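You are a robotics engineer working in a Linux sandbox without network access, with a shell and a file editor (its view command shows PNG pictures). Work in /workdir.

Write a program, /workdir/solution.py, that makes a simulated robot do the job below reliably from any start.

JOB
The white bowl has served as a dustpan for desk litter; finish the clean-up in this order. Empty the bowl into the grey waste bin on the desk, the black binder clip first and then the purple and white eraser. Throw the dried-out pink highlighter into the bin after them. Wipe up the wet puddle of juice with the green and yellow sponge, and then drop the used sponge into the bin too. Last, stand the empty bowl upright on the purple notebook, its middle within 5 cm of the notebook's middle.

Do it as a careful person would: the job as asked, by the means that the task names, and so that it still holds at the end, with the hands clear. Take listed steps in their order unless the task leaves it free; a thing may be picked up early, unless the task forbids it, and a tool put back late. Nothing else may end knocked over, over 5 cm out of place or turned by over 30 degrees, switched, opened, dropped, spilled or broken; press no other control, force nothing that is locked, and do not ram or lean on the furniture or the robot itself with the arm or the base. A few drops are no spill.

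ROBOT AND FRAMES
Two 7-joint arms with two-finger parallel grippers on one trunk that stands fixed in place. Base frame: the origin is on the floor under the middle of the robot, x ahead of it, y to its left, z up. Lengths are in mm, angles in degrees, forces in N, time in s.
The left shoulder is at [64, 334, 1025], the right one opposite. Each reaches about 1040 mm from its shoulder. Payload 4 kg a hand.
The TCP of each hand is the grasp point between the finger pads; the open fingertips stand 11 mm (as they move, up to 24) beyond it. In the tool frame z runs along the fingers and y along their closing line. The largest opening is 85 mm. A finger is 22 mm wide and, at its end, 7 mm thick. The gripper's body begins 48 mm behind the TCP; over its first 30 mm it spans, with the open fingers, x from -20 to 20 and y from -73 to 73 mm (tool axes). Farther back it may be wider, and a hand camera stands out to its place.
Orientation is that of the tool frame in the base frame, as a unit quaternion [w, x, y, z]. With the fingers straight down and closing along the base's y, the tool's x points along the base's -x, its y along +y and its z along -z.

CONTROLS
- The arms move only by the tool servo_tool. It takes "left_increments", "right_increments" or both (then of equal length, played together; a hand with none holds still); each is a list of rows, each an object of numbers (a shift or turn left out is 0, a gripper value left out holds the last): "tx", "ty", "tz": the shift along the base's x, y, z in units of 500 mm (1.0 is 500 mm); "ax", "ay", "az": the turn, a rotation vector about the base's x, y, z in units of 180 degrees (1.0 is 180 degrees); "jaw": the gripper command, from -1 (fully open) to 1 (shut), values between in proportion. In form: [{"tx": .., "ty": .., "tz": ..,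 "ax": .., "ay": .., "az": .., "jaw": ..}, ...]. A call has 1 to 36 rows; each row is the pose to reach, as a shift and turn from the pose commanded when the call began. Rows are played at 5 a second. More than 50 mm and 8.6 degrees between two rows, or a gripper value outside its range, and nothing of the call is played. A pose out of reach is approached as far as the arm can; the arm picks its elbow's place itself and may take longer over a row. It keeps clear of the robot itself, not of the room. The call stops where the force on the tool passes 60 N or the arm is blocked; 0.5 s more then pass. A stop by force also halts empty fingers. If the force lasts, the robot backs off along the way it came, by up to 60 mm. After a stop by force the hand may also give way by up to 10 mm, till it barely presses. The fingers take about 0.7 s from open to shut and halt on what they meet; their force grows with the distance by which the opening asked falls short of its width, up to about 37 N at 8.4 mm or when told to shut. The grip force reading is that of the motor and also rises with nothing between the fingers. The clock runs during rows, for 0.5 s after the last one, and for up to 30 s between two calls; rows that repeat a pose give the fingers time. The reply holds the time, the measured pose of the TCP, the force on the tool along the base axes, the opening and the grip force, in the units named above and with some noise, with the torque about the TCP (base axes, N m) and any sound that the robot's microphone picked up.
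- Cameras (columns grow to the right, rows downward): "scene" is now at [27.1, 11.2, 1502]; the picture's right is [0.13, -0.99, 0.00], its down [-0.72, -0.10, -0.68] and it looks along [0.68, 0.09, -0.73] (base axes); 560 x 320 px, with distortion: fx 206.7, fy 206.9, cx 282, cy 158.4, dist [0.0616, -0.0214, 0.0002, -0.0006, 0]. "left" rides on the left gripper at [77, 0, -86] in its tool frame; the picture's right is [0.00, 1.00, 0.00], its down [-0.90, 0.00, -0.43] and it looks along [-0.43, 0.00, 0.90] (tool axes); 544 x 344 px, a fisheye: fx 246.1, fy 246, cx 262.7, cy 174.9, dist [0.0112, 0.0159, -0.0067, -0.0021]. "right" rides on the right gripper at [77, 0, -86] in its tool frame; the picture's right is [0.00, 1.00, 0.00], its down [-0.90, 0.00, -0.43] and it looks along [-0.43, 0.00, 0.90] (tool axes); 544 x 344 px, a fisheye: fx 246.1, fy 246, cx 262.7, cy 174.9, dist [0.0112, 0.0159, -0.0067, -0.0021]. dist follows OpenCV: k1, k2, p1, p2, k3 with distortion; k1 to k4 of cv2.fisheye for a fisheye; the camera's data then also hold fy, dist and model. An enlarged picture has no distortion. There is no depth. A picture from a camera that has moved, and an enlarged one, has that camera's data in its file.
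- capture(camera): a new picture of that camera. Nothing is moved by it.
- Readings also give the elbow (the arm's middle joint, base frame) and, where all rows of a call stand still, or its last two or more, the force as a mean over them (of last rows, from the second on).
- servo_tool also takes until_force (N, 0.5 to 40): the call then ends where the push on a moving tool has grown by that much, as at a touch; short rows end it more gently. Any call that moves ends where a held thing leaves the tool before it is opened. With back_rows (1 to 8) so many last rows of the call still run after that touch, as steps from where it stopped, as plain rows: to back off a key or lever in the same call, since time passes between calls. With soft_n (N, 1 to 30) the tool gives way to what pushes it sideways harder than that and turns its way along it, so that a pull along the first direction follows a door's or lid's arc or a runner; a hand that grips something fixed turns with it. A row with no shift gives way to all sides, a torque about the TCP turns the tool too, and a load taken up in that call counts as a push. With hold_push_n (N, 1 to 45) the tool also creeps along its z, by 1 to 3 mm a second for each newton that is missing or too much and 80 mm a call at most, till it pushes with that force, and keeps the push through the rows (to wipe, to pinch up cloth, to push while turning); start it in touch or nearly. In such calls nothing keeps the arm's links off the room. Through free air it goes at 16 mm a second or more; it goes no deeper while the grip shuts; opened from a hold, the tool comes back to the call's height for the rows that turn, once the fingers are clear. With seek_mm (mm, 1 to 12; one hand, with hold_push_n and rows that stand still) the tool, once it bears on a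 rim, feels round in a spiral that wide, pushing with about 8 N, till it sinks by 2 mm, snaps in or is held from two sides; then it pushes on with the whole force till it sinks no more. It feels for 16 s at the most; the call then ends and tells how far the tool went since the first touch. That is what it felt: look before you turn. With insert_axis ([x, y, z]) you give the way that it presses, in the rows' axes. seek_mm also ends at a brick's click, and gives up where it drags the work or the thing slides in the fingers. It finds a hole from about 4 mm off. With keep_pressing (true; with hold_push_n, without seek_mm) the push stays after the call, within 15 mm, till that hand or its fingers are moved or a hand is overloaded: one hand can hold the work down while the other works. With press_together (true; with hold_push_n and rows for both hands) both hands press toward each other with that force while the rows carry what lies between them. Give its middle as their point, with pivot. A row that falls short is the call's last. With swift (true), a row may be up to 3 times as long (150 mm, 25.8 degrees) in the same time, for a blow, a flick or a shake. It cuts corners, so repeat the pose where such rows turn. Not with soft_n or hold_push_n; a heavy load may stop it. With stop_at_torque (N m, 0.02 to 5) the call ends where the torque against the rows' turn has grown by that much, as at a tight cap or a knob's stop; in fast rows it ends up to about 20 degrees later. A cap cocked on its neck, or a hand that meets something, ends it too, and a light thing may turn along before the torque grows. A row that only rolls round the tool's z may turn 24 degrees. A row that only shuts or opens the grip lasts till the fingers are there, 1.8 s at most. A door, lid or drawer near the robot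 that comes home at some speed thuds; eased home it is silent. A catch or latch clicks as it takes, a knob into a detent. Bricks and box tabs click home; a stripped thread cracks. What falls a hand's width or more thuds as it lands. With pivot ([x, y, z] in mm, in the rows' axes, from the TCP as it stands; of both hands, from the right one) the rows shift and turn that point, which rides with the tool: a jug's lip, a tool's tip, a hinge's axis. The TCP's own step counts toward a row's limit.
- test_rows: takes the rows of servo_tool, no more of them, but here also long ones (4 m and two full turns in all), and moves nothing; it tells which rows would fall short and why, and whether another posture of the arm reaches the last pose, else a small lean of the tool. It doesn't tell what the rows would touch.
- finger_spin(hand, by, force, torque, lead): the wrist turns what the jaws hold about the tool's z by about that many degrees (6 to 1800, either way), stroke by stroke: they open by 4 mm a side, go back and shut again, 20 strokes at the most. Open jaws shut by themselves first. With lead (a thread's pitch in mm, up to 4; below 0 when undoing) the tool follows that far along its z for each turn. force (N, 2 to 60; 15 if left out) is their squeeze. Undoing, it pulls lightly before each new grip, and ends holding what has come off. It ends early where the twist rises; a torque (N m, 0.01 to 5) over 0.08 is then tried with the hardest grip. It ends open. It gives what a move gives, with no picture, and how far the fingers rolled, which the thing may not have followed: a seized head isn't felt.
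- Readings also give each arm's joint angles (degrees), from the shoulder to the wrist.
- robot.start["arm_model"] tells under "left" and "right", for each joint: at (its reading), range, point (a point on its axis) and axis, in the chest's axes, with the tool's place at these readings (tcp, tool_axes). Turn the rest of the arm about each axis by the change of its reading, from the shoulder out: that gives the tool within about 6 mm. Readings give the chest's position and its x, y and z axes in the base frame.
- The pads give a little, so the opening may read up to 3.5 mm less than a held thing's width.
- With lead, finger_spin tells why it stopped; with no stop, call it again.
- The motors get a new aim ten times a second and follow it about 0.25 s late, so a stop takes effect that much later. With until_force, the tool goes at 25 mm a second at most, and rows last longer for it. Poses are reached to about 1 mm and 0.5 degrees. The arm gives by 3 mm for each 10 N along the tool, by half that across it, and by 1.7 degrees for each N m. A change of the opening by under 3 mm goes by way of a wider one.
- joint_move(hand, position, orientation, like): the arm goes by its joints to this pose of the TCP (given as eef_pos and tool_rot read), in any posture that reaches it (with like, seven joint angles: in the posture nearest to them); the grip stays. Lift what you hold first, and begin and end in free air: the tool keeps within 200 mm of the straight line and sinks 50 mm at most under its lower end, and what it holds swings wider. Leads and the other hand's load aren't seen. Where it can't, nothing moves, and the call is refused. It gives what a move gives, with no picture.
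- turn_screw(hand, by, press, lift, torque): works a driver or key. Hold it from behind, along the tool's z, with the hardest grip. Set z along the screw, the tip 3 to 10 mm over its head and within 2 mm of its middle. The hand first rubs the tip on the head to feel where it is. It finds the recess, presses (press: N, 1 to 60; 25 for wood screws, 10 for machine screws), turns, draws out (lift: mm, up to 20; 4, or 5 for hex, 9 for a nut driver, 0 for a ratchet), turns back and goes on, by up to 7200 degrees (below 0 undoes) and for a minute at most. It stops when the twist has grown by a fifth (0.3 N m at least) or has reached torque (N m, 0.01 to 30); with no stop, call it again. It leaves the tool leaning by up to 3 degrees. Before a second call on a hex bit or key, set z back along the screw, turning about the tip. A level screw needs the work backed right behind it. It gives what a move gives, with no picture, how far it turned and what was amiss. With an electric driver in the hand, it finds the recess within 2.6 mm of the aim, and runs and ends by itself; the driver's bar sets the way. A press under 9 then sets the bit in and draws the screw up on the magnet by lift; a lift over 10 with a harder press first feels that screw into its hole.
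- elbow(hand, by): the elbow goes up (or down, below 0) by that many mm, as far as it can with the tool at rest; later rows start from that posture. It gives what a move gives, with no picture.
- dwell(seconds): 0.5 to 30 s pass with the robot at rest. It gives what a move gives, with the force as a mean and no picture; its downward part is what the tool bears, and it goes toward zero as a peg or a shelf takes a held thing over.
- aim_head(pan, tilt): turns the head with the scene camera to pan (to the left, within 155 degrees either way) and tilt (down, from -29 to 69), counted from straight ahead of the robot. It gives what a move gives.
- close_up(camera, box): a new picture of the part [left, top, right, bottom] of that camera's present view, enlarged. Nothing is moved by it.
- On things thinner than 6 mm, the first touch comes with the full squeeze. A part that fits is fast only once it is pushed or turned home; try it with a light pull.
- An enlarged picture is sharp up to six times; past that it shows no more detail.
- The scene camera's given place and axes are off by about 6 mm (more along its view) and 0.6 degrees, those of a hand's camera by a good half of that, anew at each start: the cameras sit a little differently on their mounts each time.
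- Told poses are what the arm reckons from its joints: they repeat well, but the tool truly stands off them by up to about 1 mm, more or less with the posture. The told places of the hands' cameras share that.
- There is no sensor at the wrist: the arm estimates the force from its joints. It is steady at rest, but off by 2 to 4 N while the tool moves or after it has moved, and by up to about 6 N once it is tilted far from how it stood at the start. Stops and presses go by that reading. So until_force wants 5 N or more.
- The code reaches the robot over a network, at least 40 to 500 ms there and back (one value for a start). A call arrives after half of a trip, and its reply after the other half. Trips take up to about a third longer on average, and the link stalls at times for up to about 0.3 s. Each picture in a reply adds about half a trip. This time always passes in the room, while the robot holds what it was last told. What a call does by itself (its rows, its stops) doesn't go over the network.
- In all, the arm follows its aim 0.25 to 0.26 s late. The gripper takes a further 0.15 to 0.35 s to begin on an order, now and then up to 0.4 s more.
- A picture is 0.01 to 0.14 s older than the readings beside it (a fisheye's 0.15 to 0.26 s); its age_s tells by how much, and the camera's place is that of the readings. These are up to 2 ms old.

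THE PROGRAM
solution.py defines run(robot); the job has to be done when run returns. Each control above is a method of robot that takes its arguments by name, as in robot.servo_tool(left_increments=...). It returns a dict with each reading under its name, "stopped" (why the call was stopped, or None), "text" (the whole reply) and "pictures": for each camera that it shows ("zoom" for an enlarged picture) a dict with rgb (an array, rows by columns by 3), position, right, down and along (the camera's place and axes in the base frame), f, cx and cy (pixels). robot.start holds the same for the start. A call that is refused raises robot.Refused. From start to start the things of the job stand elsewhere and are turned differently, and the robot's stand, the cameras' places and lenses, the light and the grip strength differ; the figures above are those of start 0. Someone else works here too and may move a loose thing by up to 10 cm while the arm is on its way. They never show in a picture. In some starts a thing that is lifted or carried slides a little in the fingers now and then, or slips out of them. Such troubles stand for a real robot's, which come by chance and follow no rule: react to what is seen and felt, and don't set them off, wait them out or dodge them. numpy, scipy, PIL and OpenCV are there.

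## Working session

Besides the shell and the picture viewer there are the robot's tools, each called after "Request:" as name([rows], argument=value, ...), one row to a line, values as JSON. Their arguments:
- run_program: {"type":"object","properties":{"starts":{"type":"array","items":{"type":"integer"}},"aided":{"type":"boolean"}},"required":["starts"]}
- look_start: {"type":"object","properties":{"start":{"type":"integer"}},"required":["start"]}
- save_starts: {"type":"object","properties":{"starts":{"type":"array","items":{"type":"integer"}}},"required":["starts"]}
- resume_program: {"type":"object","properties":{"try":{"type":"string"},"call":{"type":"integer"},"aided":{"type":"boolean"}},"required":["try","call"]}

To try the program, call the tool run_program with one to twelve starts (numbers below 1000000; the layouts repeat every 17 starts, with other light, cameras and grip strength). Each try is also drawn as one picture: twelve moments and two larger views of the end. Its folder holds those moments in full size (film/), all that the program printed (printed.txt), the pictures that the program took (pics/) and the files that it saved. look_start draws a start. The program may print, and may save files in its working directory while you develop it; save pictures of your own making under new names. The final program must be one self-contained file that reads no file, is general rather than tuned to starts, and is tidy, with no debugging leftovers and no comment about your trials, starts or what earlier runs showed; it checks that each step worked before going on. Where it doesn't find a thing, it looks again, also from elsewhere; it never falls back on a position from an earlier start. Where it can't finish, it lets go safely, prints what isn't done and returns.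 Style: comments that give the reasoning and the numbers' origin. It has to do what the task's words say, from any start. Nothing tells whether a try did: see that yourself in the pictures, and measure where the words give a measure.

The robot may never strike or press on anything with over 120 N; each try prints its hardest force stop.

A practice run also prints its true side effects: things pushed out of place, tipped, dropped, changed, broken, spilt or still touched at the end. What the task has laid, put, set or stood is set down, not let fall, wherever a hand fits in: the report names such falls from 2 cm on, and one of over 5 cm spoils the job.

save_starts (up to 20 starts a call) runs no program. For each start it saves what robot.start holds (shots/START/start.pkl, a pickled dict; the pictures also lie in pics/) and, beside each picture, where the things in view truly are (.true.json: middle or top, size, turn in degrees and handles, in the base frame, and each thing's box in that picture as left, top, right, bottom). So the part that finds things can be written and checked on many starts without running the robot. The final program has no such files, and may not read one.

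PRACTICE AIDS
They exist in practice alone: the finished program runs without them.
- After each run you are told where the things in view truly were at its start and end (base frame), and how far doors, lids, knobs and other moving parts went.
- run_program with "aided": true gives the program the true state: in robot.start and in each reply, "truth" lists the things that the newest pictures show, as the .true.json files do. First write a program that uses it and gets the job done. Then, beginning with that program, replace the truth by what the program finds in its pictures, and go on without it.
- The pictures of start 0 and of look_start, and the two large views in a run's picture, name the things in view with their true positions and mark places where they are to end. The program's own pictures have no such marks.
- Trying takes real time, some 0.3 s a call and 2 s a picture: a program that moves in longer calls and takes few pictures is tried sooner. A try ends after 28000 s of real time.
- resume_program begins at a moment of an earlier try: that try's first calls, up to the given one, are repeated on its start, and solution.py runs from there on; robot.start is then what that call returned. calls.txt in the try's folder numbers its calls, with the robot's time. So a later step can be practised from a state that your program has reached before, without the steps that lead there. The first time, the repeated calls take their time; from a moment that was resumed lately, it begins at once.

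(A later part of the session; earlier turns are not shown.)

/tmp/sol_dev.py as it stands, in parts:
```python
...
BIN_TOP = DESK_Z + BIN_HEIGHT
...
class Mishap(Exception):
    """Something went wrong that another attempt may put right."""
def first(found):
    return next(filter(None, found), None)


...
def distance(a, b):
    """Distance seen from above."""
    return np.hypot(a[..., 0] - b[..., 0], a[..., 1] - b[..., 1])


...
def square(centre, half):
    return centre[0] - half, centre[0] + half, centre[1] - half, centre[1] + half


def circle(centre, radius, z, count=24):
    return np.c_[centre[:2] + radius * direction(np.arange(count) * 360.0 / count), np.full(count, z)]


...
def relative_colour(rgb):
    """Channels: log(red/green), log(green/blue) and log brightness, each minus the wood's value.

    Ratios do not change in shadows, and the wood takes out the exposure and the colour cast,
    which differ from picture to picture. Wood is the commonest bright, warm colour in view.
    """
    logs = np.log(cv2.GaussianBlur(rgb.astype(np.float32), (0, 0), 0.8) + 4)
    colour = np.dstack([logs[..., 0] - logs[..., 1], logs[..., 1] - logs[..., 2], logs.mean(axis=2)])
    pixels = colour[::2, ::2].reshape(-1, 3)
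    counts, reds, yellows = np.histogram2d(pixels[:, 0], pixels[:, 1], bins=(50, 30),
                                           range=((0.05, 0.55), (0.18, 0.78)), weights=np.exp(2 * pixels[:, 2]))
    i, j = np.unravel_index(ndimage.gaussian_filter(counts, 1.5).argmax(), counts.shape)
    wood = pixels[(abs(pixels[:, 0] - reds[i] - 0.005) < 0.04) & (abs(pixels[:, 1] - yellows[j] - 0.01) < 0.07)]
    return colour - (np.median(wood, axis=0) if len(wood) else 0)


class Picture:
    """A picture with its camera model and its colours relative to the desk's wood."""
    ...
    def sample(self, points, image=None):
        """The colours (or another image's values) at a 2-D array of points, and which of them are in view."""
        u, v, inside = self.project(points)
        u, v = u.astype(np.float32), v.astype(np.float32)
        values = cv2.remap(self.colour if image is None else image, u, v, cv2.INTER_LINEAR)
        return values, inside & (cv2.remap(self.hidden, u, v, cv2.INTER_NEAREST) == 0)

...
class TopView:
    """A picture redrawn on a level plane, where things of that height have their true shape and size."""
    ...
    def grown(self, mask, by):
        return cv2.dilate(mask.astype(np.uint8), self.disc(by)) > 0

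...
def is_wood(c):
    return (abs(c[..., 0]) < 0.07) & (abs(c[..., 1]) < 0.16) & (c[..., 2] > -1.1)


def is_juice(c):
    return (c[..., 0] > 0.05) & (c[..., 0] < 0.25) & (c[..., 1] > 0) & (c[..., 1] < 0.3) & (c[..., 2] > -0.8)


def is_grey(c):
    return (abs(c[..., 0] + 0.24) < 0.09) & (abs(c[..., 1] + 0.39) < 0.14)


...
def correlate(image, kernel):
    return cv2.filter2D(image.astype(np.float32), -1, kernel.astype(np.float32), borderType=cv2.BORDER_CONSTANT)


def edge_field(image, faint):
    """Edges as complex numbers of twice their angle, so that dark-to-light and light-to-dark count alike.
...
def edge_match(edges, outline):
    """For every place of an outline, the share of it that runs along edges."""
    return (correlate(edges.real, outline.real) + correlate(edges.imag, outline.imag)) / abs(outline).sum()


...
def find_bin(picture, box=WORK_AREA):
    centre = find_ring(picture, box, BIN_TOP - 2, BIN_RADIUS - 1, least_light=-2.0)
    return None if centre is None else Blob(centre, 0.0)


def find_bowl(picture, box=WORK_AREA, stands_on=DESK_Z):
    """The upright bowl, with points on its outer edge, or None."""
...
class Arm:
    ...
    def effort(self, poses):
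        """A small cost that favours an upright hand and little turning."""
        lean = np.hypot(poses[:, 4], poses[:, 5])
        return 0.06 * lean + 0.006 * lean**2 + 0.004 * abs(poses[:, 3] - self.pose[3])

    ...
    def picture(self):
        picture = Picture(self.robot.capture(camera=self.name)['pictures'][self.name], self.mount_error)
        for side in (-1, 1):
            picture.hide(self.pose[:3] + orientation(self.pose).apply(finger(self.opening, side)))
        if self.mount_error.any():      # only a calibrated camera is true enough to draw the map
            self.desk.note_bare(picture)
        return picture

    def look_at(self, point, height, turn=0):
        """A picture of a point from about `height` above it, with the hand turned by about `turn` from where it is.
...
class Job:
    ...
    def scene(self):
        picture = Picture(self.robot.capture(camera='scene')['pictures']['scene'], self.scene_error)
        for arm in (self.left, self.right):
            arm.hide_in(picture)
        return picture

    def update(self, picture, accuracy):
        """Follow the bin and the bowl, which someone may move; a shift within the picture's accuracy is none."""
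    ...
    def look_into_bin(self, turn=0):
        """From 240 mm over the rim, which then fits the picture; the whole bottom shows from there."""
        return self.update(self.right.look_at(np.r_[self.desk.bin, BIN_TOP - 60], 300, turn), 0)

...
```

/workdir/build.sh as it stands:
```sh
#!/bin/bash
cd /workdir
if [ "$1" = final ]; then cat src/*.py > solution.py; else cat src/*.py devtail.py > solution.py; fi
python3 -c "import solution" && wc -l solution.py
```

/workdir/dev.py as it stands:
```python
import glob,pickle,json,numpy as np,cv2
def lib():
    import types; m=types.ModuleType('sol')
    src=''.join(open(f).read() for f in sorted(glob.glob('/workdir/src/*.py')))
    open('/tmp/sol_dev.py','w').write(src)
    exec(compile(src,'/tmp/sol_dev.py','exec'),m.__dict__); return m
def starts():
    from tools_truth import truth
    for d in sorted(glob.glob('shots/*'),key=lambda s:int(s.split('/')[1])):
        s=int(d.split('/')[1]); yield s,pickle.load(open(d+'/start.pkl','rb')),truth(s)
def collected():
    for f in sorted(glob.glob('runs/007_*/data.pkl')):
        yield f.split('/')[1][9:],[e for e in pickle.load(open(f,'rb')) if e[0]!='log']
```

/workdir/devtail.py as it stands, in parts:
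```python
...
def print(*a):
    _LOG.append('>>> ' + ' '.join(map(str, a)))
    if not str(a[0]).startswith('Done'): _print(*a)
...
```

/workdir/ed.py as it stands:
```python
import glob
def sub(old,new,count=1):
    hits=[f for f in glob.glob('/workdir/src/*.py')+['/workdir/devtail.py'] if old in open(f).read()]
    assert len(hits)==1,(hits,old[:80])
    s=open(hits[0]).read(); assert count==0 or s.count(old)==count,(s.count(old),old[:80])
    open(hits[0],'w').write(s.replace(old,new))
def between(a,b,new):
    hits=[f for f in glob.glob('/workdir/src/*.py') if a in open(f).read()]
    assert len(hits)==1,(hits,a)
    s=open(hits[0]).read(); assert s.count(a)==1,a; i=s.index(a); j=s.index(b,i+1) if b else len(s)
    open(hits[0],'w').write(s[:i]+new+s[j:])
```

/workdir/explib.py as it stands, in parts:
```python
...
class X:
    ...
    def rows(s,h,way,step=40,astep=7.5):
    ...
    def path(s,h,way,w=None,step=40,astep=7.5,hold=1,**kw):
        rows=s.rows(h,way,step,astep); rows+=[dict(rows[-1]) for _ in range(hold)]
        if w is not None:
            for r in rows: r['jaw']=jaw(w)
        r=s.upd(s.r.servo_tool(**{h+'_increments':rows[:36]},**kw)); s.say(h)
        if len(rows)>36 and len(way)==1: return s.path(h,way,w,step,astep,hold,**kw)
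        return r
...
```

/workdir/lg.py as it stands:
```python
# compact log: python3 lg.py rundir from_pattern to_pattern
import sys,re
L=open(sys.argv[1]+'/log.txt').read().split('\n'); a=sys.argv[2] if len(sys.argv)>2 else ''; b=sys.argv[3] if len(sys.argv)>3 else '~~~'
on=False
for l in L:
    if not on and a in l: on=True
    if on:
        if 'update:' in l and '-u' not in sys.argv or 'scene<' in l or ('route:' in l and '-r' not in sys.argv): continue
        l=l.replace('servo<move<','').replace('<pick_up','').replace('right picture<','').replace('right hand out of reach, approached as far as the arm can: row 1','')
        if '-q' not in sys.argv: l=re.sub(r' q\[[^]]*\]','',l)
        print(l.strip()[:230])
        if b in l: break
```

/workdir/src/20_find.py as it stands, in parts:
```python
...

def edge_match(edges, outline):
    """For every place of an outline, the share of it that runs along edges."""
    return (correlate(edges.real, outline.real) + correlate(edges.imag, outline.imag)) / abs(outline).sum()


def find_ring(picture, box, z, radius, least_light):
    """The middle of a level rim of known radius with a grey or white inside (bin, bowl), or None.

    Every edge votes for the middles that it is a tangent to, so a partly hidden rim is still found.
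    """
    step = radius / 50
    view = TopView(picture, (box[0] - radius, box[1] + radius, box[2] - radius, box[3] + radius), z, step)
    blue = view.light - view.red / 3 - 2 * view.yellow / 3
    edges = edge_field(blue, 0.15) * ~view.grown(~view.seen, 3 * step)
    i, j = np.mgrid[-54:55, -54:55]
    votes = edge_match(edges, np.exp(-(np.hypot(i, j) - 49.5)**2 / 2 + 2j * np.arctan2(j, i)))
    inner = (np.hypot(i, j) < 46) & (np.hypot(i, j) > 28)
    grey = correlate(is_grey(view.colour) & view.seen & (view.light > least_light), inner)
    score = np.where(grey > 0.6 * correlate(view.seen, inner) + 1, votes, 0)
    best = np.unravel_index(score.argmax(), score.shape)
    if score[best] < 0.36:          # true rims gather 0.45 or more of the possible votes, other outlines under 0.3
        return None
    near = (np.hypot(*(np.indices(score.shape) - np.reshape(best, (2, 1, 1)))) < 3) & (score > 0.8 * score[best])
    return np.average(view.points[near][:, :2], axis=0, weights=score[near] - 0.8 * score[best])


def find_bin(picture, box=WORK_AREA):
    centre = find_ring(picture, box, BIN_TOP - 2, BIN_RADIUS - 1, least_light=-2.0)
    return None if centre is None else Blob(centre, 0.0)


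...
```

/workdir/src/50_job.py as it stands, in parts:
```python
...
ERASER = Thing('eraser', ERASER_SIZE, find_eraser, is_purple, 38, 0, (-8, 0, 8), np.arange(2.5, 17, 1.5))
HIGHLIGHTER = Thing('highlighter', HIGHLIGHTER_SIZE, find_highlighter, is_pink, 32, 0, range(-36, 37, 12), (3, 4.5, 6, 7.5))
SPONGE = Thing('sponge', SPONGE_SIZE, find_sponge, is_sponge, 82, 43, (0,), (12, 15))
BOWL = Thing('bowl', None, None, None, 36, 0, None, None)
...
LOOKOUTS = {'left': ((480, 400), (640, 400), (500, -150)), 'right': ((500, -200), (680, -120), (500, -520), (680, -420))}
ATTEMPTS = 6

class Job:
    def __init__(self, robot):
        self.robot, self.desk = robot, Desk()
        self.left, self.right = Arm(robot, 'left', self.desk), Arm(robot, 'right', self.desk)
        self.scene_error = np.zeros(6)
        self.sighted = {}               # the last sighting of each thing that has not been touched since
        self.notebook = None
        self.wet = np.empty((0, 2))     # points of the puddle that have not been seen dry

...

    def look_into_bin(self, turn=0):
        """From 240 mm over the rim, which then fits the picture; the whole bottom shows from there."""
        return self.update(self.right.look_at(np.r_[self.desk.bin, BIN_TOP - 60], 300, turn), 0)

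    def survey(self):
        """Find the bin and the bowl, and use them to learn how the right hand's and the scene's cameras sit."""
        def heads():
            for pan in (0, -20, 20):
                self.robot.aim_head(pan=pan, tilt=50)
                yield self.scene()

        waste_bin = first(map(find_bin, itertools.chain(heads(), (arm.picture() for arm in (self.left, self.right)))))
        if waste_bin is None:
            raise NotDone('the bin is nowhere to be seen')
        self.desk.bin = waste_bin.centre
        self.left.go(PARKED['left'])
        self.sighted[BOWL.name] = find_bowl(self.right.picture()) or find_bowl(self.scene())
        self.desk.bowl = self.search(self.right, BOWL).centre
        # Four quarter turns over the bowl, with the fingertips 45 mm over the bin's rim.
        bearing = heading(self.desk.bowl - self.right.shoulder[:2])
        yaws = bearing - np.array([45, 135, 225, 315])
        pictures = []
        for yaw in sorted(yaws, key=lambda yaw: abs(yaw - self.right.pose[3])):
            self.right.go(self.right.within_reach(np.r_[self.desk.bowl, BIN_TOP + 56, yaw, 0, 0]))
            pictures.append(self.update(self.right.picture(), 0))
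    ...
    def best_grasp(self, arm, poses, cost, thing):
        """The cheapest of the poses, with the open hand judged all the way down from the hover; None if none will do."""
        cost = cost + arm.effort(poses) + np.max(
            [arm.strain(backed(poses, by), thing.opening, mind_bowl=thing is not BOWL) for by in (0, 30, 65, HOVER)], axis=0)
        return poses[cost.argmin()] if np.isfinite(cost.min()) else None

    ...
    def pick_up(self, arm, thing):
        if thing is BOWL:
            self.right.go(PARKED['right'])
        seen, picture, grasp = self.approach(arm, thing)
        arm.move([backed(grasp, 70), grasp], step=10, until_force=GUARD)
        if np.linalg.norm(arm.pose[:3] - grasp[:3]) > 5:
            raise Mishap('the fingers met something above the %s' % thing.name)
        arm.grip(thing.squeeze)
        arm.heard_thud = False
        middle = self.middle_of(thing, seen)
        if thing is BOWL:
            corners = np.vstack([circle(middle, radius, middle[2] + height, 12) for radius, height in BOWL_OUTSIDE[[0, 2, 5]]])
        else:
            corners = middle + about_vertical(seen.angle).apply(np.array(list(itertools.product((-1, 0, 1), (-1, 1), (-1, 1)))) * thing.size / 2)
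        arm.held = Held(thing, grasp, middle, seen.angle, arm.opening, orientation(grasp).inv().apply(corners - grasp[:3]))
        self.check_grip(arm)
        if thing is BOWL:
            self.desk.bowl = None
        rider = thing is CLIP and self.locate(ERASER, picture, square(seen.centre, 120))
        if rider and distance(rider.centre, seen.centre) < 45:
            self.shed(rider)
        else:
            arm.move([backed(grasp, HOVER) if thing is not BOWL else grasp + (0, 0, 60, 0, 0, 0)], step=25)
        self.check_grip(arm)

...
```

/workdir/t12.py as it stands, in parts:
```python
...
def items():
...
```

View /workdir/view/a.png

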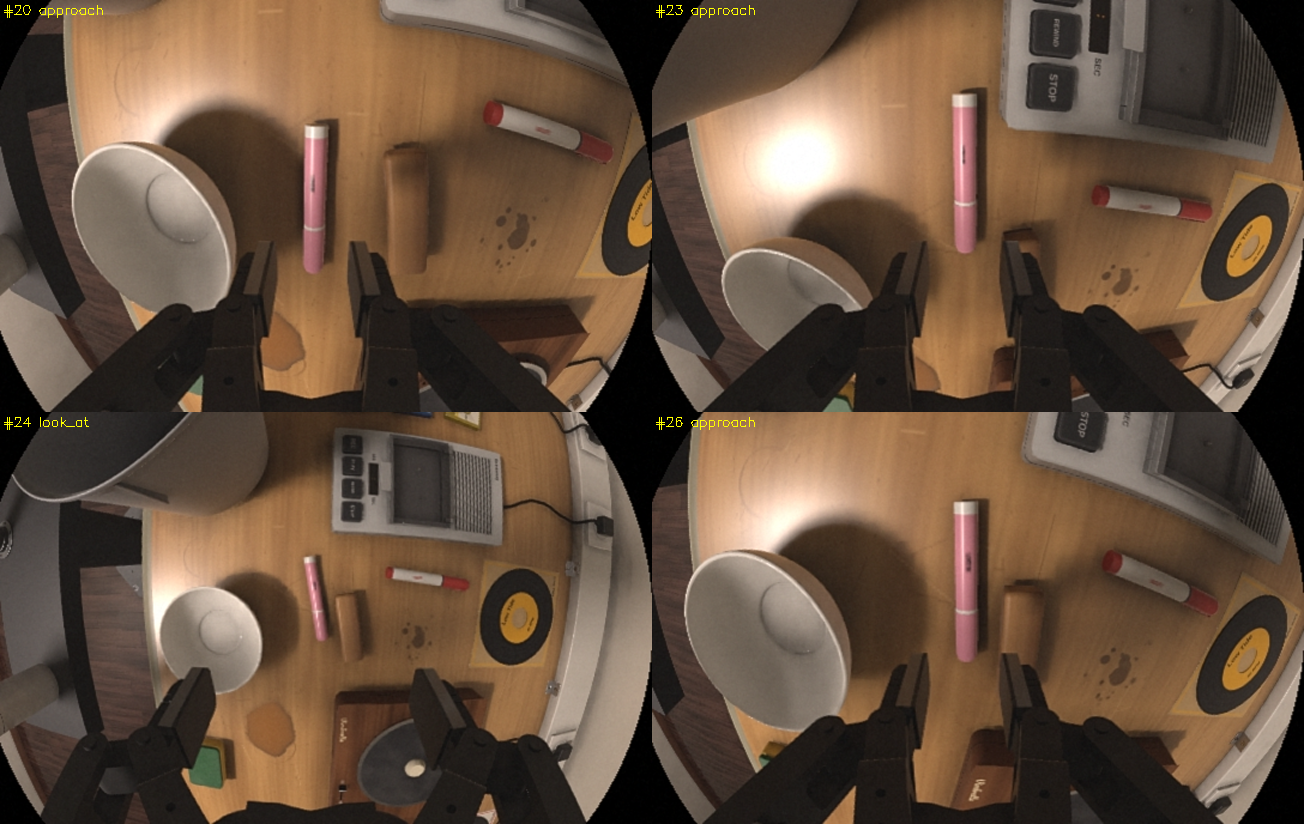

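```bash
cd /workdir && cat > t18.py <<'EOF'
from dev import *
S=lib(); rows=[]
for s,ks,c in((233,(3,20,26),(690,-180)),(227,(2,4,5),(740,-130)),(221,(2,4,5),(700,-150))):
    P=pickle.load(open(f'runs/014_start{s}/pics.pkl','rb')); ims=[]
    for k in ks:
        p=S.Picture(P[k][3]); v=S.TopView(p,(c[0]-150,c[0]+80,c[1]-140,c[1]+100),750,1.2)
        rgb,_=p.sample(v.points,P[k][3]['rgb']); col=cv2.GaussianBlur(v.colour,(0,0),1.3)
        m=np.zeros_like(rgb); m[S.is_wood(col)]=(90,90,90); m[S.is_juice(col)]=(255,150,0); m[S.is_juice(col)&S.is_wood(col)]=(255,255,0)
        ims+=[rgb,m]
    rows.append(np.hstack(ims))
cv2.imwrite('view/a.png',np.vstack(rows)[:,:,::-1])
EOF
python3 t18.py; python3 lg.py runs/014_start227 'Done: throw' 'Done: wipe' | grep -v "go<\|pic#" | cut -c1-200 | head -40
```

```text
>>> Done: throw the highlighter into the bin
best_grasp: [481 -530 781 -198 0.0 0.0] gaps [19.0 219 425 63]
locate: sponge [485 -526] a162 98x66
best_grasp: [485 -526 781 -198 0.0 0.0] gaps [19.0 214 422 63]
68 t151 r pick_up n13 {'until_force': 8.0} pos[485 -526 782] w82.4 f0 F[0.2 0.3 0.3] e[325 -418 1339]
69 t153 r grip n3  pos[486 -526 784] w42.5 f8 F[-0.1 -0.6 6.3] e[324 -417 1341]
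71 t156 r pick_up n6  pos[484 -526 878] w44.5 f6 F[1.9 -1.1 -0.1] e[275 -396 1380]
check_puddle: wet 5524
plan_lanes: [658 -270 781 -198 0.0 0.0] [630 -355 781 -198 0.0 0.0] [621 -352 781 -198 0.0 0.0] [649 -267 781 -198 0.0 0.0]
77 t168 r wipe n13 {'until_force': 5} pos[659 -269 788] w44.8 f6 F[3.2 -1.2 1.1] e[396 -269 1271] stopped in row 10 (right hand): the force on the tool changed by as much as was asked; the commanded p
78 t171 r wipe n10 {'hold_push_n': 5} pos[629 -355 784] w44.8 f7 F[1.3 1.9 3.0] e[386 -318 1290]
79 t172 r wipe n3 {'hold_push_n': 5} pos[622 -354 784] w44.8 f7 F[3.5 0.0 4.3] e[382 -316 1295]
80 t175 r wipe n10 {'hold_push_n': 5} pos[647 -269 783] w44.8 f7 F[-0.1 -3.5 5.3] e[393 -269 1274]
81 t178 r wipe n10 {'hold_push_n': 5} pos[622 -347 783] w44.8 f7 F[2.0 2.2 5.9] e[383 -316 1295]
82 t180 r wipe n3 {'hold_push_n': 5} pos[628 -355 783] w44.8 f7 F[-0.9 1.6 2.9] e[387 -320 1289]
83 t183 r wipe n10 {'hold_push_n': 5} pos[659 -275 783] w44.8 f7 F[-1.0 -3.9 5.2] e[398 -271 1269]
84 t185 r wipe n6  pos[658 -271 860] w44.5 f6 F[0.3 1.0 0.0] e[372 -274 1301]
check_puddle: wet 616
plan_lanes: [626 -306 781 -273 0.0 0.0] [594 -305 781 -273 0.0 0.0] [594 -299 781 -273 0.0 0.0] [627 -301 781 -273 0.0 0.0]
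90 t198 r wipe n13 {'until_force': 5} pos[627 -307 787] w44.8 f6 F[0.5 0.0 2.4] e[381 -247 1284] stopped in row 11 (right hand): the force on the tool changed by as much as was asked; the commanded po
91 t200 r wipe n5 {'hold_push_n': 5} pos[594 -304 786] w44.8 f6 F[2.5 -1.9 2.9] e[364 -243 1302]
92 t201 r wipe n3 {'hold_push_n': 5} pos[594 -300 785] w44.8 f7 F[2.2 -2.5 5.8] e[364 -240 1301]
93 t203 r wipe n5 {'hold_push_n': 5} pos[625 -299 784] w44.8 f7 F[-1.7 -0.3 4.8] e[382 -243 1282]
94 t205 r wipe n5 {'hold_push_n': 5} pos[597 -299 784] w44.8 f7 F[4.0 -2.1 4.1] e[366 -241 1300]
95 t207 r wipe n3 {'hold_push_n': 5} pos[594 -303 784] w44.8 f7 F[3.4 1.3 5.9] e[365 -243 1301]
96 t209 r wipe n5 {'hold_push_n': 5} pos[624 -307 783] w44.8 f7 F[-2.2 -0.6 4.9] e[383 -246 1282]
97 t211 r wipe n6  pos[626 -308 862] w44.5 f6 F[1.1 -0.6 0.0] e[352 -250 1317]
check_puddle: wet 0
>>> Done: wipe up the juice
```

View /workdir/view/a.png

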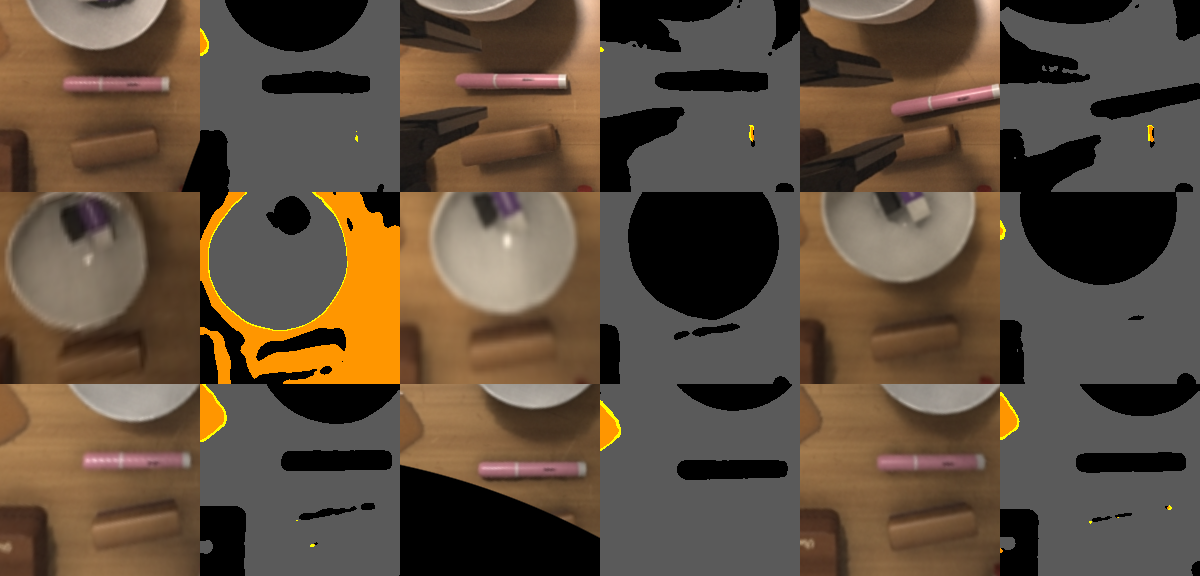

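```bash
cd /workdir && cat > t19.py <<'EOF'
from dev import *
S=lib(); np.set_printoptions(suppress=True,precision=2,linewidth=200)
def ref(rgb):
    logs=np.log(cv2.GaussianBlur(rgb.astype(np.float32),(0,0),0.8)+4); c=np.array([logs[0,0,0]-logs[0,0,1],logs[0,0,1]-logs[0,0,2],logs[0,0].mean()])
    return c-S.Picture(rgb_data).colour[0,0]
import sys
for d in sorted(glob.glob('runs/01[0-9]_*/pics.pkl')+glob.glob('runs/02[0-9]_*/pics.pkl')):
    P=pickle.load(open(d,'rb')); o=d[5:17]
    for cam in('scene','right','left'):
        A=[];K=[]
        for k,e in enumerate(P):
            if e[1]==cam: rgb_data=e[3]; A.append(ref(e[3]['rgb'])); K.append(k)
        if not A: continue
        A=np.array(A); m=np.median(A,axis=0); bad=[(K[i],(A[i]-m)[:2].round(2).tolist()) for i in range(len(A)) if abs(A[i]-m)[0]>.05 or abs(A[i]-m)[1]>.12]
        o+=f' | {cam[0]} {m[:2]} {bad if bad else ""}'
    print(o)
EOF
python3 t19.py
```

```text
010_start11/ | s [0.29 0.39]  | r [0.28 0.39]  | l [0.38 0.45] 
010_start4/p | s [0.16 0.3 ]  | r [0.28 0.37]  | l [0.25 0.35] 
010_start9/p | s [0.26 0.4 ]  | r [0.28 0.4 ]  | l [0.3  0.39] 
011_start205 | s [0.23 0.38]  | r [0.27 0.42]  | l [0.22 0.38] 
011_start207 | s [0.29 0.4 ]  | r [0.19 0.33]  | l [0.3  0.42] 
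011_start210 | s [0.26 0.43]  | r [0.36 0.49]  | l [0.31 0.46] 
011_start217 | s [0.31 0.44]  | r [0.3  0.45]  | l [0.3  0.45] 
011_start219 | s [0.27 0.39]  | r [0.33 0.42]  | l [0.19 0.34] 
011_start220 | s [0.23 0.37]  | r [0.27 0.41]  | l [0.29 0.43] 
014_start221 | s [0.25 0.41]  | r [0.28 0.42]  | l [0.27 0.4 ] 
014_start223 | s [0.29 0.41]  | r [0.31 0.43]  | l [0.31 0.44] 
014_start226 | s [0.24 0.39]  | r [0.27 0.44]  | l [0.31 0.45] 
014_start227 | s [0.14 0.19]  | r [0.31 0.49] [(13, [-0.15000000596046448, -0.3100000023841858])] | l [0.3  0.44] 
014_start228 | s [0.3  0.41]  | r [0.29 0.39]  | l [0.31 0.44] 
014_start229 | s [0.26 0.38]  | r [0.29 0.4 ]  | l [0.3  0.41] 
014_start231 | s [0.29 0.41]  | r [0.27 0.38]  | l [0.24 0.38] 
014_start233 | s [0.31 0.44]  | r [0.32 0.43] 
```

```bash
cd /workdir && cat > /tmp/e3.py <<'EOF'
from ed import *
sub("""    which differ from picture to picture. Wood is the commonest bright, warm colour in view.
    \"\"\"""", """    which differ from camera to camera. Wood is the commonest bright colour near (0.29, 0.43);
    the warmest light takes the white of wall and bowl only to about (0.15, 0.2).
    \"\"\"""")
sub("""    counts, reds, yellows = np.histogram2d(pixels[:, 0], pixels[:, 1], bins=(50, 30),
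                                           range=((0.05, 0.55), (0.18, 0.78)), weights=np.exp(2 * pixels[:, 2]))
""", """    weights = np.exp(2 * pixels[:, 2] - (((pixels[:, :2] - (0.29, 0.43)) / (0.1, 0.11))**2).sum(axis=1) / 2)
    counts, reds, yellows = np.histogram2d(*pixels[:, :2].T, bins=(50, 30), range=((0.05, 0.55), (0.18, 0.78)), weights=weights)
""")
EOF
PYTHONPATH=. python3 /tmp/e3.py; python3 t19.py; python3 - <<'EOF'
import sys; sys.path.insert(0,'/workdir')
from dev import *
S=lib(); A=[]
for s,st,T in starts():
    for c in('scene','left','right'):
        d=st['pictures'][c]; logs=np.log(cv2.GaussianBlur(d['rgb'].astype(np.float32),(0,0),0.8)+4)[0,0]
        p=S.Picture(d); b=np.array(T['cereal bowl']['centre'][:2]); col,ok=p.sample(S.circle(b,50,790,24)[None])
        A.append(np.r_[np.array([logs[0]-logs[1],logs[1]-logs[2]])-p.colour[0,0,:2],np.median(col[0],axis=0)])
print(np.percentile(A,[0,5,50,95,100],axis=0).round(2))
EOF
python3 lg.py runs/014_start227 '' 'Done: throw' | cut -c1-110 | awk '{print $1,$2,$4,$5}' | tr '\n' '|' | cut -c1-2200
```

```text
010_start11/ | s [0.29 0.39]  | r [0.28 0.39]  | l [0.38 0.45] 
010_start4/p | s [0.16 0.3 ]  | r [0.28 0.37]  | l [0.25 0.35] 
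010_start9/p | s [0.26 0.4 ]  | r [0.28 0.4 ]  | l [0.3  0.39] 
011_start205 | s [0.23 0.38]  | r [0.27 0.42]  | l [0.22 0.38] 
011_start207 | s [0.29 0.4 ]  | r [0.19 0.33]  | l [0.3  0.42] 
011_start210 | s [0.26 0.43]  | r [0.35 0.49]  | l [0.31 0.46] 
011_start217 | s [0.31 0.44]  | r [0.3  0.45]  | l [0.3  0.45] 
011_start219 | s [0.27 0.39]  | r [0.33 0.42]  | l [0.19 0.34] 
011_start220 | s [0.23 0.37]  | r [0.27 0.42]  | l [0.29 0.43] 
014_start221 | s [0.25 0.41]  | r [0.28 0.42]  | l [0.27 0.4 ] 
014_start223 | s [0.29 0.41]  | r [0.31 0.43]  | l [0.31 0.44] 
014_start226 | s [0.24 0.4 ]  | r [0.27 0.44]  | l [0.31 0.45] 
014_start227 | s [0.34 0.51] [(43, [-0.03999999910593033, -0.12999999523162842]), (45, [-0.03999999910593033, -0.12999999523162842])] | r [0.31 0.49]  | l [0.3  0.44] 
014_start228 | s [0.3  0.41]  | r [0.29 0.39]  | l [0.31 0.44] 
014_start229 | s [0.26 0.38]  | r [0.29 0.4 ]  | l [0.3  0.41] 
014_start231 | s [0.29 0.41]  | r [0.27 0.38]  | l [0.24 0.38] 
014_start233 | s [0.31 0.44]  | r [0.32 0.43] 
[[ 0.16  0.3  -0.25 -0.38 -0.02]
 [ 0.21  0.36 -0.24 -0.37  0.17]
 [ 0.28  0.41 -0.24 -0.36  0.33]
 [ 0.33  0.46 -0.23 -0.35  0.59]
 [ 0.38  0.49 -0.22 -0.34  0.62]]
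1 t1 heads<first<survey n0|3 t4 heads<first<survey n0|5 t6 heads<first<survey n0|7 pic#3 picture<first<survey |8 t11 go<survey n10|9 pic#4  |10 t15 go<survey n9|11 pic#5  |12 t19 go<survey n14|13 pic#6  |14 t24 go<survey n14|15 pic#7  |16 t28 go<survey n14|17 t31 go<survey n0|18 pic#8  |locate: binder [602 -162]|locate: highlighter -189] a88|locate: sponge  |locate: sponge -530] a162|20 t38 go<look_at<look_into_bin<survey n20|21 t40 go<look_at<look_into_bin<survey n3|22 pic#10  |survey: err 1.8 8.7|>>> Done: the bin|best_grasp: [602 786 -68|23 t46 go<approach n20|25 pic#12  |locate: binder [603 -164]|best_grasp: [604 788 -66|26 t53 pick_up n13|27 t55 grip n3|locate: eraser -142] a23|shed (-180, 12) 3.8|28 t61 shed n20|29 t66 shed n20|30 t68 shed n9|31 pic#13  |locate: eraser -147] a24|33 t74 go<look_at<look_into_bin<throw_away n17|34 pic#15  |35 t77 go<throw_away n5|36 t79 grip<throw_away n3|37 t82 go<look_at<look_into_bin<landed_in_bin n6|38 pic#16  |in_bin: binder False |>>> Done: the binder|best_grasp: [606 787 -156|39 t87 go<approach n15|41 pic#18  |locate: eraser -147] a24|best_grasp: [605 787 -156|42 t94 pick_up n13|43 t96 grip n3|44 t98 pick_up n6|46 t103 go<look_at<look_into_bin<throw_away n15|47 pic#20  |48 t106 go<throw_away n5|49 t108 grip<throw_away n3|50 t110 go<look_at<look_into_bin<landed_in_bin n4|51 pic#21  |in_bin: eraser  |>>> Done: the eraser|best_grasp: [452 778 -92|52 t115 go<approach n14|54 pic#23  |locate: highlighter -190] a88|best_grasp: [453 778 -92|55 t123 pick_up n13|56 t125 grip n3|57 t127 pick_up n6|59 t131 go<look_at<look_into_bin<throw_away n13|60 pic#25  |61 t134 go<throw_away n5|62 t136 grip<throw_away n3|63 t139 go<look_at<look_into_bin<landed_in_bin n7|64 pic#26  |in_bin: highlighter  |>>> Done: the highlighter|
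```

```bash
cd /workdir && python3 lg.py runs/014_start229 'Done: put the binder' 'Done: put the eraser' | cut -c1-190;  python3 lg.py runs/014_start221 'Done: put the eraser' 'Done: throw' -r | grep -v "pic#" | cut -c1-170; grep "survey:" runs/01*/log.txt | cut -c6-17,33-150
```

```text
>>> Done: put the binder clip into the bin
best_grasp: [462 -175 785 -153 0.0 0.0] gaps [2.6 inf 74 61]
32 t59 r go<approach n17  pos[462 -175 885] w38.4 f0 F[0.0 0.3 0.5] e[255 -299 1396]
34 pic#15 approach
locate: eraser [469 -172] a27 37x23
best_grasp: [462 -176 785 -153 0.0 0.0] gaps [2.3 inf 75 61]
35 t65 r pick_up n13 {'until_force': 8.0} pos[462 -176 785] w38.4 f0 F[-0.9 1.6 0.7] e[316 -276 1355]
36 t67 r grip n3  pos[462 -176 786] w22.0 f22 F[-0.4 1.7 0.3] e[316 -276 1355]
37 t69 r pick_up n6  pos[462 -176 886] w0.0 f17 F[-0.2 0.6 -0.2] e[254 -299 1397] stopped in row 6 (right hand): the held thing left the tool; the commanded pose is now the measured one
>>> Trying again: the eraser is not in the hand
38 t71 r go<look_at<views n7  pos[423 -201 1078] w85.1 f0 F[-1.9 0.9 -1.5] e[67 -336 1446]
39 pic#16 look_at<views<first<search
locate: eraser [471 -175] a21 39x24
best_grasp: [463 -178 787 -159 0.0 0.0] gaps [2.7 inf 81 59]
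40 t74 r go<approach n7  pos[463 -178 887] w38.4 f0 F[1.2 0.2 1.2] e[253 -299 1397]
42 pic#18 approach
locate: eraser [470 -175] a21 37x23
best_grasp: [463 -178 787 -159 0.0 0.0] gaps [2.9 inf 82 61]
43 t80 r pick_up n13 {'until_force': 8.0} pos[463 -178 787] w38.4 f0 F[-1.1 0.6 3.0] e[314 -275 1356]
44 t81 r grip n3  pos[463 -178 787] w22.0 f21 F[-1.3 0.5 2.9] e[314 -275 1356]
45 t83 r pick_up n6  pos[462 -178 887] w22.0 f21 F[-1.2 0.2 -1.2] e[253 -296 1397]
47 t87 r go<look_at<look_into_bin<throw_away n14  pos[421 67 1165] w22.0 f21 F[-0.8 0.2 0.1] e[216 -203 1394]
48 pic#20 look_at<look_into_bin<throw_away
49 t89 r go<throw_away n5  pos[471 89 1079] w22.0 f20 F[-1.6 1.6 -0.5] e[278 -155 1340]
50 t91 r grip<throw_away n3  pos[471 90 1080] w85.1 f0 F[-1.4 1.2 -0.7] e[278 -155 1340] heard: thud
51 t92 r go<look_at<look_into_bin<landed_in_bin n4  pos[437 68 1159] w85.1 f0 F[-0.6 0.8 -0.7] e[198 -225 1408]
52 pic#21 look_at<look_into_bin<landed_in_bin<throw_away
in_bin: eraser True
>>> Done: put the eraser into the bin
>>> Done: put the eraser into the bin
best_grasp: [642 -133 778 -90 0.0 0.0] gaps [4.0 13.6 56 60]
route: [642 -133 1135 -90 -9.5 -3.2] [642 -133 878 -90 0.0 0.0] gaps [117 49 47 97]
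49 t98 r go<approach n17  pos[642 -134 877] w32.0 f0 F[-0.2 0.6 3.2] e[379 -268 1292]
locate: highlighter [642 -137] a90 119x18
best_grasp: [642 -137 778 -90 0.0 0.0] gaps [4.0 18.2 58 60]
52 t104 r pick_up n13 {'until_force': 8.0} pos[642 -136 778] w32.0 f0 F[0.9 -0.4 1.2] e[407 -263 1253]
53 t106 r grip n3  pos[642 -136 778] w0.0 f27 F[1.1 -0.9 1.0] e[407 -263 1253]
>>> Trying again: the highlighter is not in the hand
54 t108 r recover n7  pos[642 -136 879] w32.0 f0 F[0.7 0.2 -0.3] e[378 -270 1293]
route: [642 -183 1078 -90 -0.0 -14.0] gaps [123 56 61 95]
55 t110 r go<look_at<views n7  pos[642 -183 1078] w84.8 f0 F[0.6 -0.2 0.4] e[341 -341 1338]
locate: highlighter [588 -108] a91 116x20
best_grasp: None
route: [300 -620 1150 -140 0.0 0.0] gaps [317 249 155 257]
57 t115 r go<make_room n15  pos[300 -620 1150] w84.8 f0 F[1.3 1.5 0.8] e[96 -382 1441]
route: [515 -90 1078 60 7.0 12.1] gaps [247 254 45 255]
58 t119 l go<look_at<views n14  pos[515 -90 1078] w85.2 f0 F[-4.1 -0.5 0.4] e[300 155 1323]
locate: bowl [496 -128] a0
best_grasp: [433 -92 811 60 -17.3 10.0] gaps [30 inf 44 70]
route: [403 -75 1135 60 -17.3 10.0] [403 -75 905 60 -17.3 10.0] gaps [127 62 39 107]
60 t123 l go<approach n12  pos[403 -75 905] w36.5 f0 F[-1.5 0.7 -1.1] e[159 163 1398]
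locate: bowl [496 -128] a0
best_grasp: [433 -91 811 60 -17.3 10.0] gaps [30 inf 43 70]
63 t129 l pick_up<make_room<approach n13 {'until_force': 8.0} pos[433 -91 812] w36.5 f0 F[-3.3 2.9 0.3] e[205 103 1348]
64 t132 l grip<make_room<approach n3  pos[433 -92 811] w12.0 f34 F[-3.5 1.3 0.1] e[207 102 1347]
65 t133 l pick_up<make_room<approach n5  pos[433 -91 871] w12.0 f34 F[-2.8 2.2 -1.9] e[189 136 1375]
route: [433 -91 1135 60 -17.2 10.3] [480 455 1135 135 -14.1 -14.1] [493 356 874 135 -14.1 -14.1] gaps [63 inf 25 100]
68 t139 l go<hold_over_notebook<make_room n20  pos[482 442 1099] w12.0 f34 F[-3.3 0.7 -3.9] e[101 315 1443]
69 t142 l go<hold_over_notebook<make_room n8  pos[493 354 872] w12.0 f34 F[-4.0 0.5 -4.2] e[220 239 1403]
>>> Trying again: the bowl was in the way
best_grasp: [588 -108 778 -269 0.0 0.0] gaps [4.0 inf 33 11.3]
route: [588 -108 878 -269 0.0 0.0] gaps [117 inf 42 57]
72 t148 r go<approach n19  pos[589 -108 878] w32.5 f0 F[-0.2 0.6 0.1] e[299 -129 1307]
locate: highlighter [587 -106] a91 120x19
best_grasp: [587 -106 778 -269 0.0 0.0] gaps [4.0 inf 30 36]
75 t154 r pick_up n13 {'until_force': 8.0} pos[587 -107 778] w32.5 f0 F[0.7 1.9 2.4] e[328 -112 1265]
76 t156 r grip n3  pos[587 -106 779] w15.5 f34 F[0.5 2.4 1.9] e[328 -113 1266]
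77 t158 r pick_up n6  pos[587 -106 878] w15.5 f34 F[-0.5 0.8 0.7] e[298 -131 1309]
route: [587 -106 1135 -269 -4.6 -2.0] [465 89 1166 -179 -6.1 -3.5] gaps [120 inf 33 60]
79 t163 r go<look_at<look_into_bin<throw_away n20  pos[465 89 1166] w15.5 f34 F[1.5 0.9 0.4] e[215 -127 1359]
route: [522 103 1080 -179 -6.1 -3.5] gaps [295 inf 25 235]
81 t165 r go<throw_away n5  pos[521 103 1080] w15.5 f34 F[1.2 2.7 -1.0] e[247 -107 1329]
82 t167 r grip<throw_away n3  pos[521 104 1080] w85.2 f0 F[1.3 2.7 -0.3] e[247 -107 1329] heard: thud
route: [475 105 1158 -179 -14.0 0.0] gaps [331 inf 61 271]
83 t169 r go<look_at<look_into_bin<landed_in_bin n5  pos[475 104 1158] w85.2 f0 F[1.6 0.6 1.4] e[192 -112 1360]
in_bin: highlighter True
>>> Done: throw the highlighter into the bin
010_start11/urvey: err [0.5 -0.6 -3.6 0.1 0.0 0.0] scene [0.2 -0.4 -1.0 -0.1 0.0 0.3] book [638 509] a104 214x154 wet 6079
010_start4/lrvey: err [1.5 0.7 1.4 -0.1 0.1 0.0] scene [2.5 0.0 1.8 -0.4 -0.0 1.0] book [525 401] a32 215x148 wet 5951
010_start9/lrvey: err [0.7 -3.2 -3.0 0.2 0.0 0.0] scene [0.9 -0.4 5.7 0.1 -0.2 0.2] book [466 455] a94 214x151 wet 5717
011_start205survey: err [-3.1 -0.7 -0.9 0.0 -0.2 -0.0] scene [0.4 1.0 1.2 -0.1 -0.1 0.1] book [545 473] a59 219x151 wet 5530
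011_start207survey: err [0.3 2.8 1.1 -0.2 0.0 0.0] scene [2.3 -0.2 -3.3 -0.2 0.5 0.1] book [454 455] a73 210x149 wet 5834
011_start210survey: err [1.0 0.3 0.2 -0.0 0.1 0.0] scene [-1.1 -0.3 -5.6 0.0 0.3 -0.1] book [576 406] a108 209x147 wet 6295
011_start217survey: err [3.1 1.4 -2.5 -0.1 0.2 0.0] scene [1.4 4.3 1.7 -0.6 0.1 0.2] book [597 477] a139 212x155 wet 5890
011_start219survey: err [1.3 0.6 2.0 -0.1 0.1 0.0] scene [-1.6 0.0 0.1 -0.2 -0.3 0.4] book [551 449] a109 215x153 wet 5994
011_start220survey: err [-1.0 -0.6 5.1 -0.0 -0.1 -0.0] scene [0.6 -0.9 -5.5 0.2 0.5 -0.3] book [524 418] a79 209x149 wet 6189
014_start221survey: err [-0.9 3.5 6.2 -0.3 -0.1 -0.0] scene [1.9 0.6 4.0 0.1 0.0 -0.0] book [545 407] a71 209x149 wet 5926
014_start223survey: err [-5.5 1.4 5.9 -0.2 -0.4 -0.1] scene [3.8 2.4 -2.2 -0.4 0.7 0.0] book [517 404] a141 210x152 wet 6162
014_start226survey: err [-0.5 -1.6 -3.2 0.1 -0.0 0.0] scene [4.4 4.1 2.3 -0.6 0.3 0.5] book [482 407] a2 214x150 wet 6016
014_start227survey: err [2.6 1.8 8.7 -0.2 0.2 0.0] scene [0.0 0.0 0.0 0.0 0.0 0.0] book None wet 6212
014_start228survey: err [2.2 -2.2 -3.4 0.2 0.1 0.0] scene [-0.7 2.1 -0.1 -0.3 -0.1 0.1] book [567 369] a94 214x150 wet 6012
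014_start229survey: err [2.4 -1.4 0.6 0.1 0.2 0.0] scene [0.2 -2.3 0.0 0.3 0.0 0.0] book [597 484] a158 210x151 wet 6018
014_start231survey: err [2.7 -3.2 -1.3 0.2 0.2 0.1] scene [4.0 -0.8 4.5 -0.0 0.1 0.5] book [574 402] a162 213x153 wet 6063
014_start233survey: err [1.4 0.1 1.2 -0.0 0.1 0.0] scene [-2.7 1.8 -0.2 -0.2 -0.3 -0.0] book [614 407] a109 215x157 wet 6223
```

```bash
cd /workdir && grep -h "in_bin:" runs/01[014]*/log.txt | sort | uniq -c; grep -h "grip<throw_away" runs/01[014]*/log.txt | grep -c thud;  grep -h "grip<throw_away" runs/01[014]*/log.txt | wc -l; cat > /tmp/e4.py <<'EOF'
from ed import *
between("def edge_match(edges, outline):", "def find_bin(", '''def edge_match(edges, outline):
    """For every place of an outline, the share of it that runs along edges."""
    return (correlate(edges.real, outline.real) + correlate(edges.imag, outline.imag)) / abs(outline).sum()


def find_ring(picture, box, z, radius, least_light):
    """The middle of a level rim of known radius with a grey or white inside (bin, bowl), or None.

    Every edge votes for the middles that it is a tangent to, so a partly hidden rim is still found.
    Shading is filtered out first, and multiples of the edges' angles narrow the vote to within some 12 degrees.
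    """
    step = radius / 50
    view = TopView(picture, (box[0] - radius, box[1] + radius, box[2] - radius, box[3] + radius), z, step)
    blue = view.light - view.red / 3 - 2 * view.yellow / 3
    edges = edge_field(blue - cv2.GaussianBlur(blue, (0, 0), 3), 0.15) * ~view.grown(~view.seen, 3 * step)
    i, j = np.mgrid[-54:55, -54:55]
    ring = np.exp(-(np.hypot(i, j) - 49.5)**2 / 2)
    votes = np.mean([edge_match(abs(edges) * np.exp(1j * k * np.angle(edges)), ring * np.exp(2j * k * np.arctan2(j, i)))
                     for k in (2, 3, 4)], axis=0)
    inner = (np.hypot(i, j) < 46) & (np.hypot(i, j) > 28)
    grey = correlate(is_grey(view.colour) & view.seen & (view.light > least_light), inner)
    score = np.where(grey > 0.6 * correlate(view.seen, inner) + 1, votes, 0)
    best = np.unravel_index(score.argmax(), score.shape)
    if score[best] < 0.17:          # half a rim gathers 0.2 or more, outlines that meet by chance 0.14 at most
        return None
    near = (np.hypot(*(np.indices(score.shape) - np.reshape(best, (2, 1, 1)))) < 3) & (score > 0.8 * score[best])
    return np.average(view.points[near][:, :2], axis=0, weights=score[near] - 0.8 * score[best])


''')
between("    def look_into_bin(self, turn=0):", "        if waste_bin is None:", '''    def look_into_bin(self, turn=0):
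        """From 240 mm over the rim, which then fits the picture; the whole bottom shows from there."""
        for turn in (turn, 90):
            picture = self.right.look_at(np.r_[self.desk.bin, BIN_TOP - 60], 300, turn)
            if find_bin(picture, square(self.desk.bin, 130)):
                return self.update(picture, 0)
        raise Mishap('the bin is not where it was')

    def overviews(self):
        """Pictures that take no move of an arm. The hands start high over the desk and look straight down."""
        self.robot.aim_head(pan=0, tilt=50)
        yield self.left.picture()
        yield self.scene()
        yield self.right.picture()
        for pan in (-20, 20):
            self.robot.aim_head(pan=pan, tilt=50)
            picture = self.scene()
            self.robot.aim_head(pan=0, tilt=50)
            yield picture

    def survey(self):
        """Find the bin and the bowl, and use them to learn how the right hand's and the scene's cameras sit."""
        waste_bin = first(map(find_bin, self.overviews()))
''')
sub("ATTEMPTS = 6", "ATTEMPTS = 10")
sub("range(-36, 37, 12), (3, 4.5, 6, 7.5))", "range(-48, 49, 12), (3, 4.5, 6, 7.5))")
sub("82, 43, (0,), (12, 15))", "82, 43, (-22, 0, 22), (12, 15))")
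sub("""        self.notebook = None
        self.wet""", """        self.blocked = []               # where the fingers met something unseen, such as a brush of the desk's colour
        self.notebook = None
        self.wet""")
sub("""        cost = cost + arm.effort(poses) + np.max(""", """        cost = cost + sum(8 * (distance(poses, spot) < 20) for spot in self.blocked) + arm.effort(poses) + np.max(""")
sub("""            raise Mishap('the fingers met something above the %s' % thing.name)
""", """            self.blocked.append(grasp)
            raise Mishap('the fingers met something above the %s' % thing.name)
""")
sub("""        arm.heard_thud = False
        middle""", """        arm.heard_thud, self.blocked = False, []
        middle""")
EOF
PYTHONPATH=. python3 /tmp/e4.py; ./build.sh; cat > t20.py <<'EOF'
from t12 import *
T={s:np.array(t['cereal bowl']['centre'][:2]) for s,_,t in starts()}
W={221:(494,-128),223:(462,-239),226:(464,-143),227:(600,-146),228:(508,-136),229:(459,-175),231:(544,-160),233:(518,-193)}
R={}
for name,p,b in items():
    g=' '.join(name.split()[1:]); r=S.find_bin(p); R.setdefault(('bin',g),[]).append((np.nan if r is None else S.distance(r.centre,b),name))
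    s=name.split()[0]
    if '#' not in s or int(s.split('#')[1])<25:
        w=T[int(s)] if '#' not in s else np.array(W[int(s.split('#')[0])])
        r=S.find_bowl(p); R.setdefault(('bowl',g),[]).append((np.nan if r is None else S.distance(r.centre,w),name))
for k,v in R.items():
    a=np.array([x[0] for x in v]); ok=sorted([x for x in v if np.isfinite(x[0])],reverse=True)
    print(k,len(a),'missed',np.isnan(a).sum(),'median %.1f'%np.nanmedian(a) if ok else '',[(round(e),n.split()[0]) for e,n in ok[:3]])
EOF
time python3 t20.py
```

```text
      7       in_bin: binder clip False
     10       in_bin: binder clip True
     17       in_bin: eraser True
      1       in_bin: highlighter False
     15       in_bin: highlighter True
      4       in_bin: sponge False
     12       in_bin: sponge True
66
82
1270 solution.py
('bin', 'scene start') 37 missed 4 median 8.3 [(20, '0'), (16, '114'), (15, '5')]
('bowl', 'scene start') 37 missed 0 median 10.1 [(21, '0'), (18, '113'), (18, '118')]
('bin', 'left start') 37 missed 0 median 4.3 [(9, '118'), (8, '101'), (8, '100')]
('bowl', 'left start') 37 missed 0 median 5.2 [(12, '115'), (10, '104'), (10, '116')]
('bin', 'right start') 37 missed 4 median 5.9 [(19, '9'), (16, '7'), (13, '115')]
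('bowl', 'right start') 37 missed 0 median 4.7 [(13, '2'), (13, '13'), (10, '15')]
('bin', 'right other') 148 missed 130 median 5.3 [(22, '228#1'), (21, '231#1'), (16, '221#1')]
('bowl', 'right other') 85 missed 6 median 5.2 [(11, '223#4'), (11, '223#5'), (10, '227#23')]
('bin', 'right bin') 59 missed 1 median 4.1 [(15, '223#17'), (12, '221#32'), (11, '223#18')]
('bowl', 'right bin') 41 missed 11 median 5.1 [(20, '223#7'), (19, '223#18'), (19, '223#17')]
('bin', 'left other') 35 missed 34 median 2.1 [(2, '227#3')]
('bowl', 'left other') 3 missed 0 median 1.9 [(3, '227#3'), (2, '221#24'), (2, '221#22')]
real	2m10.275s
user	2m3.028s
sys	0m5.363s
```

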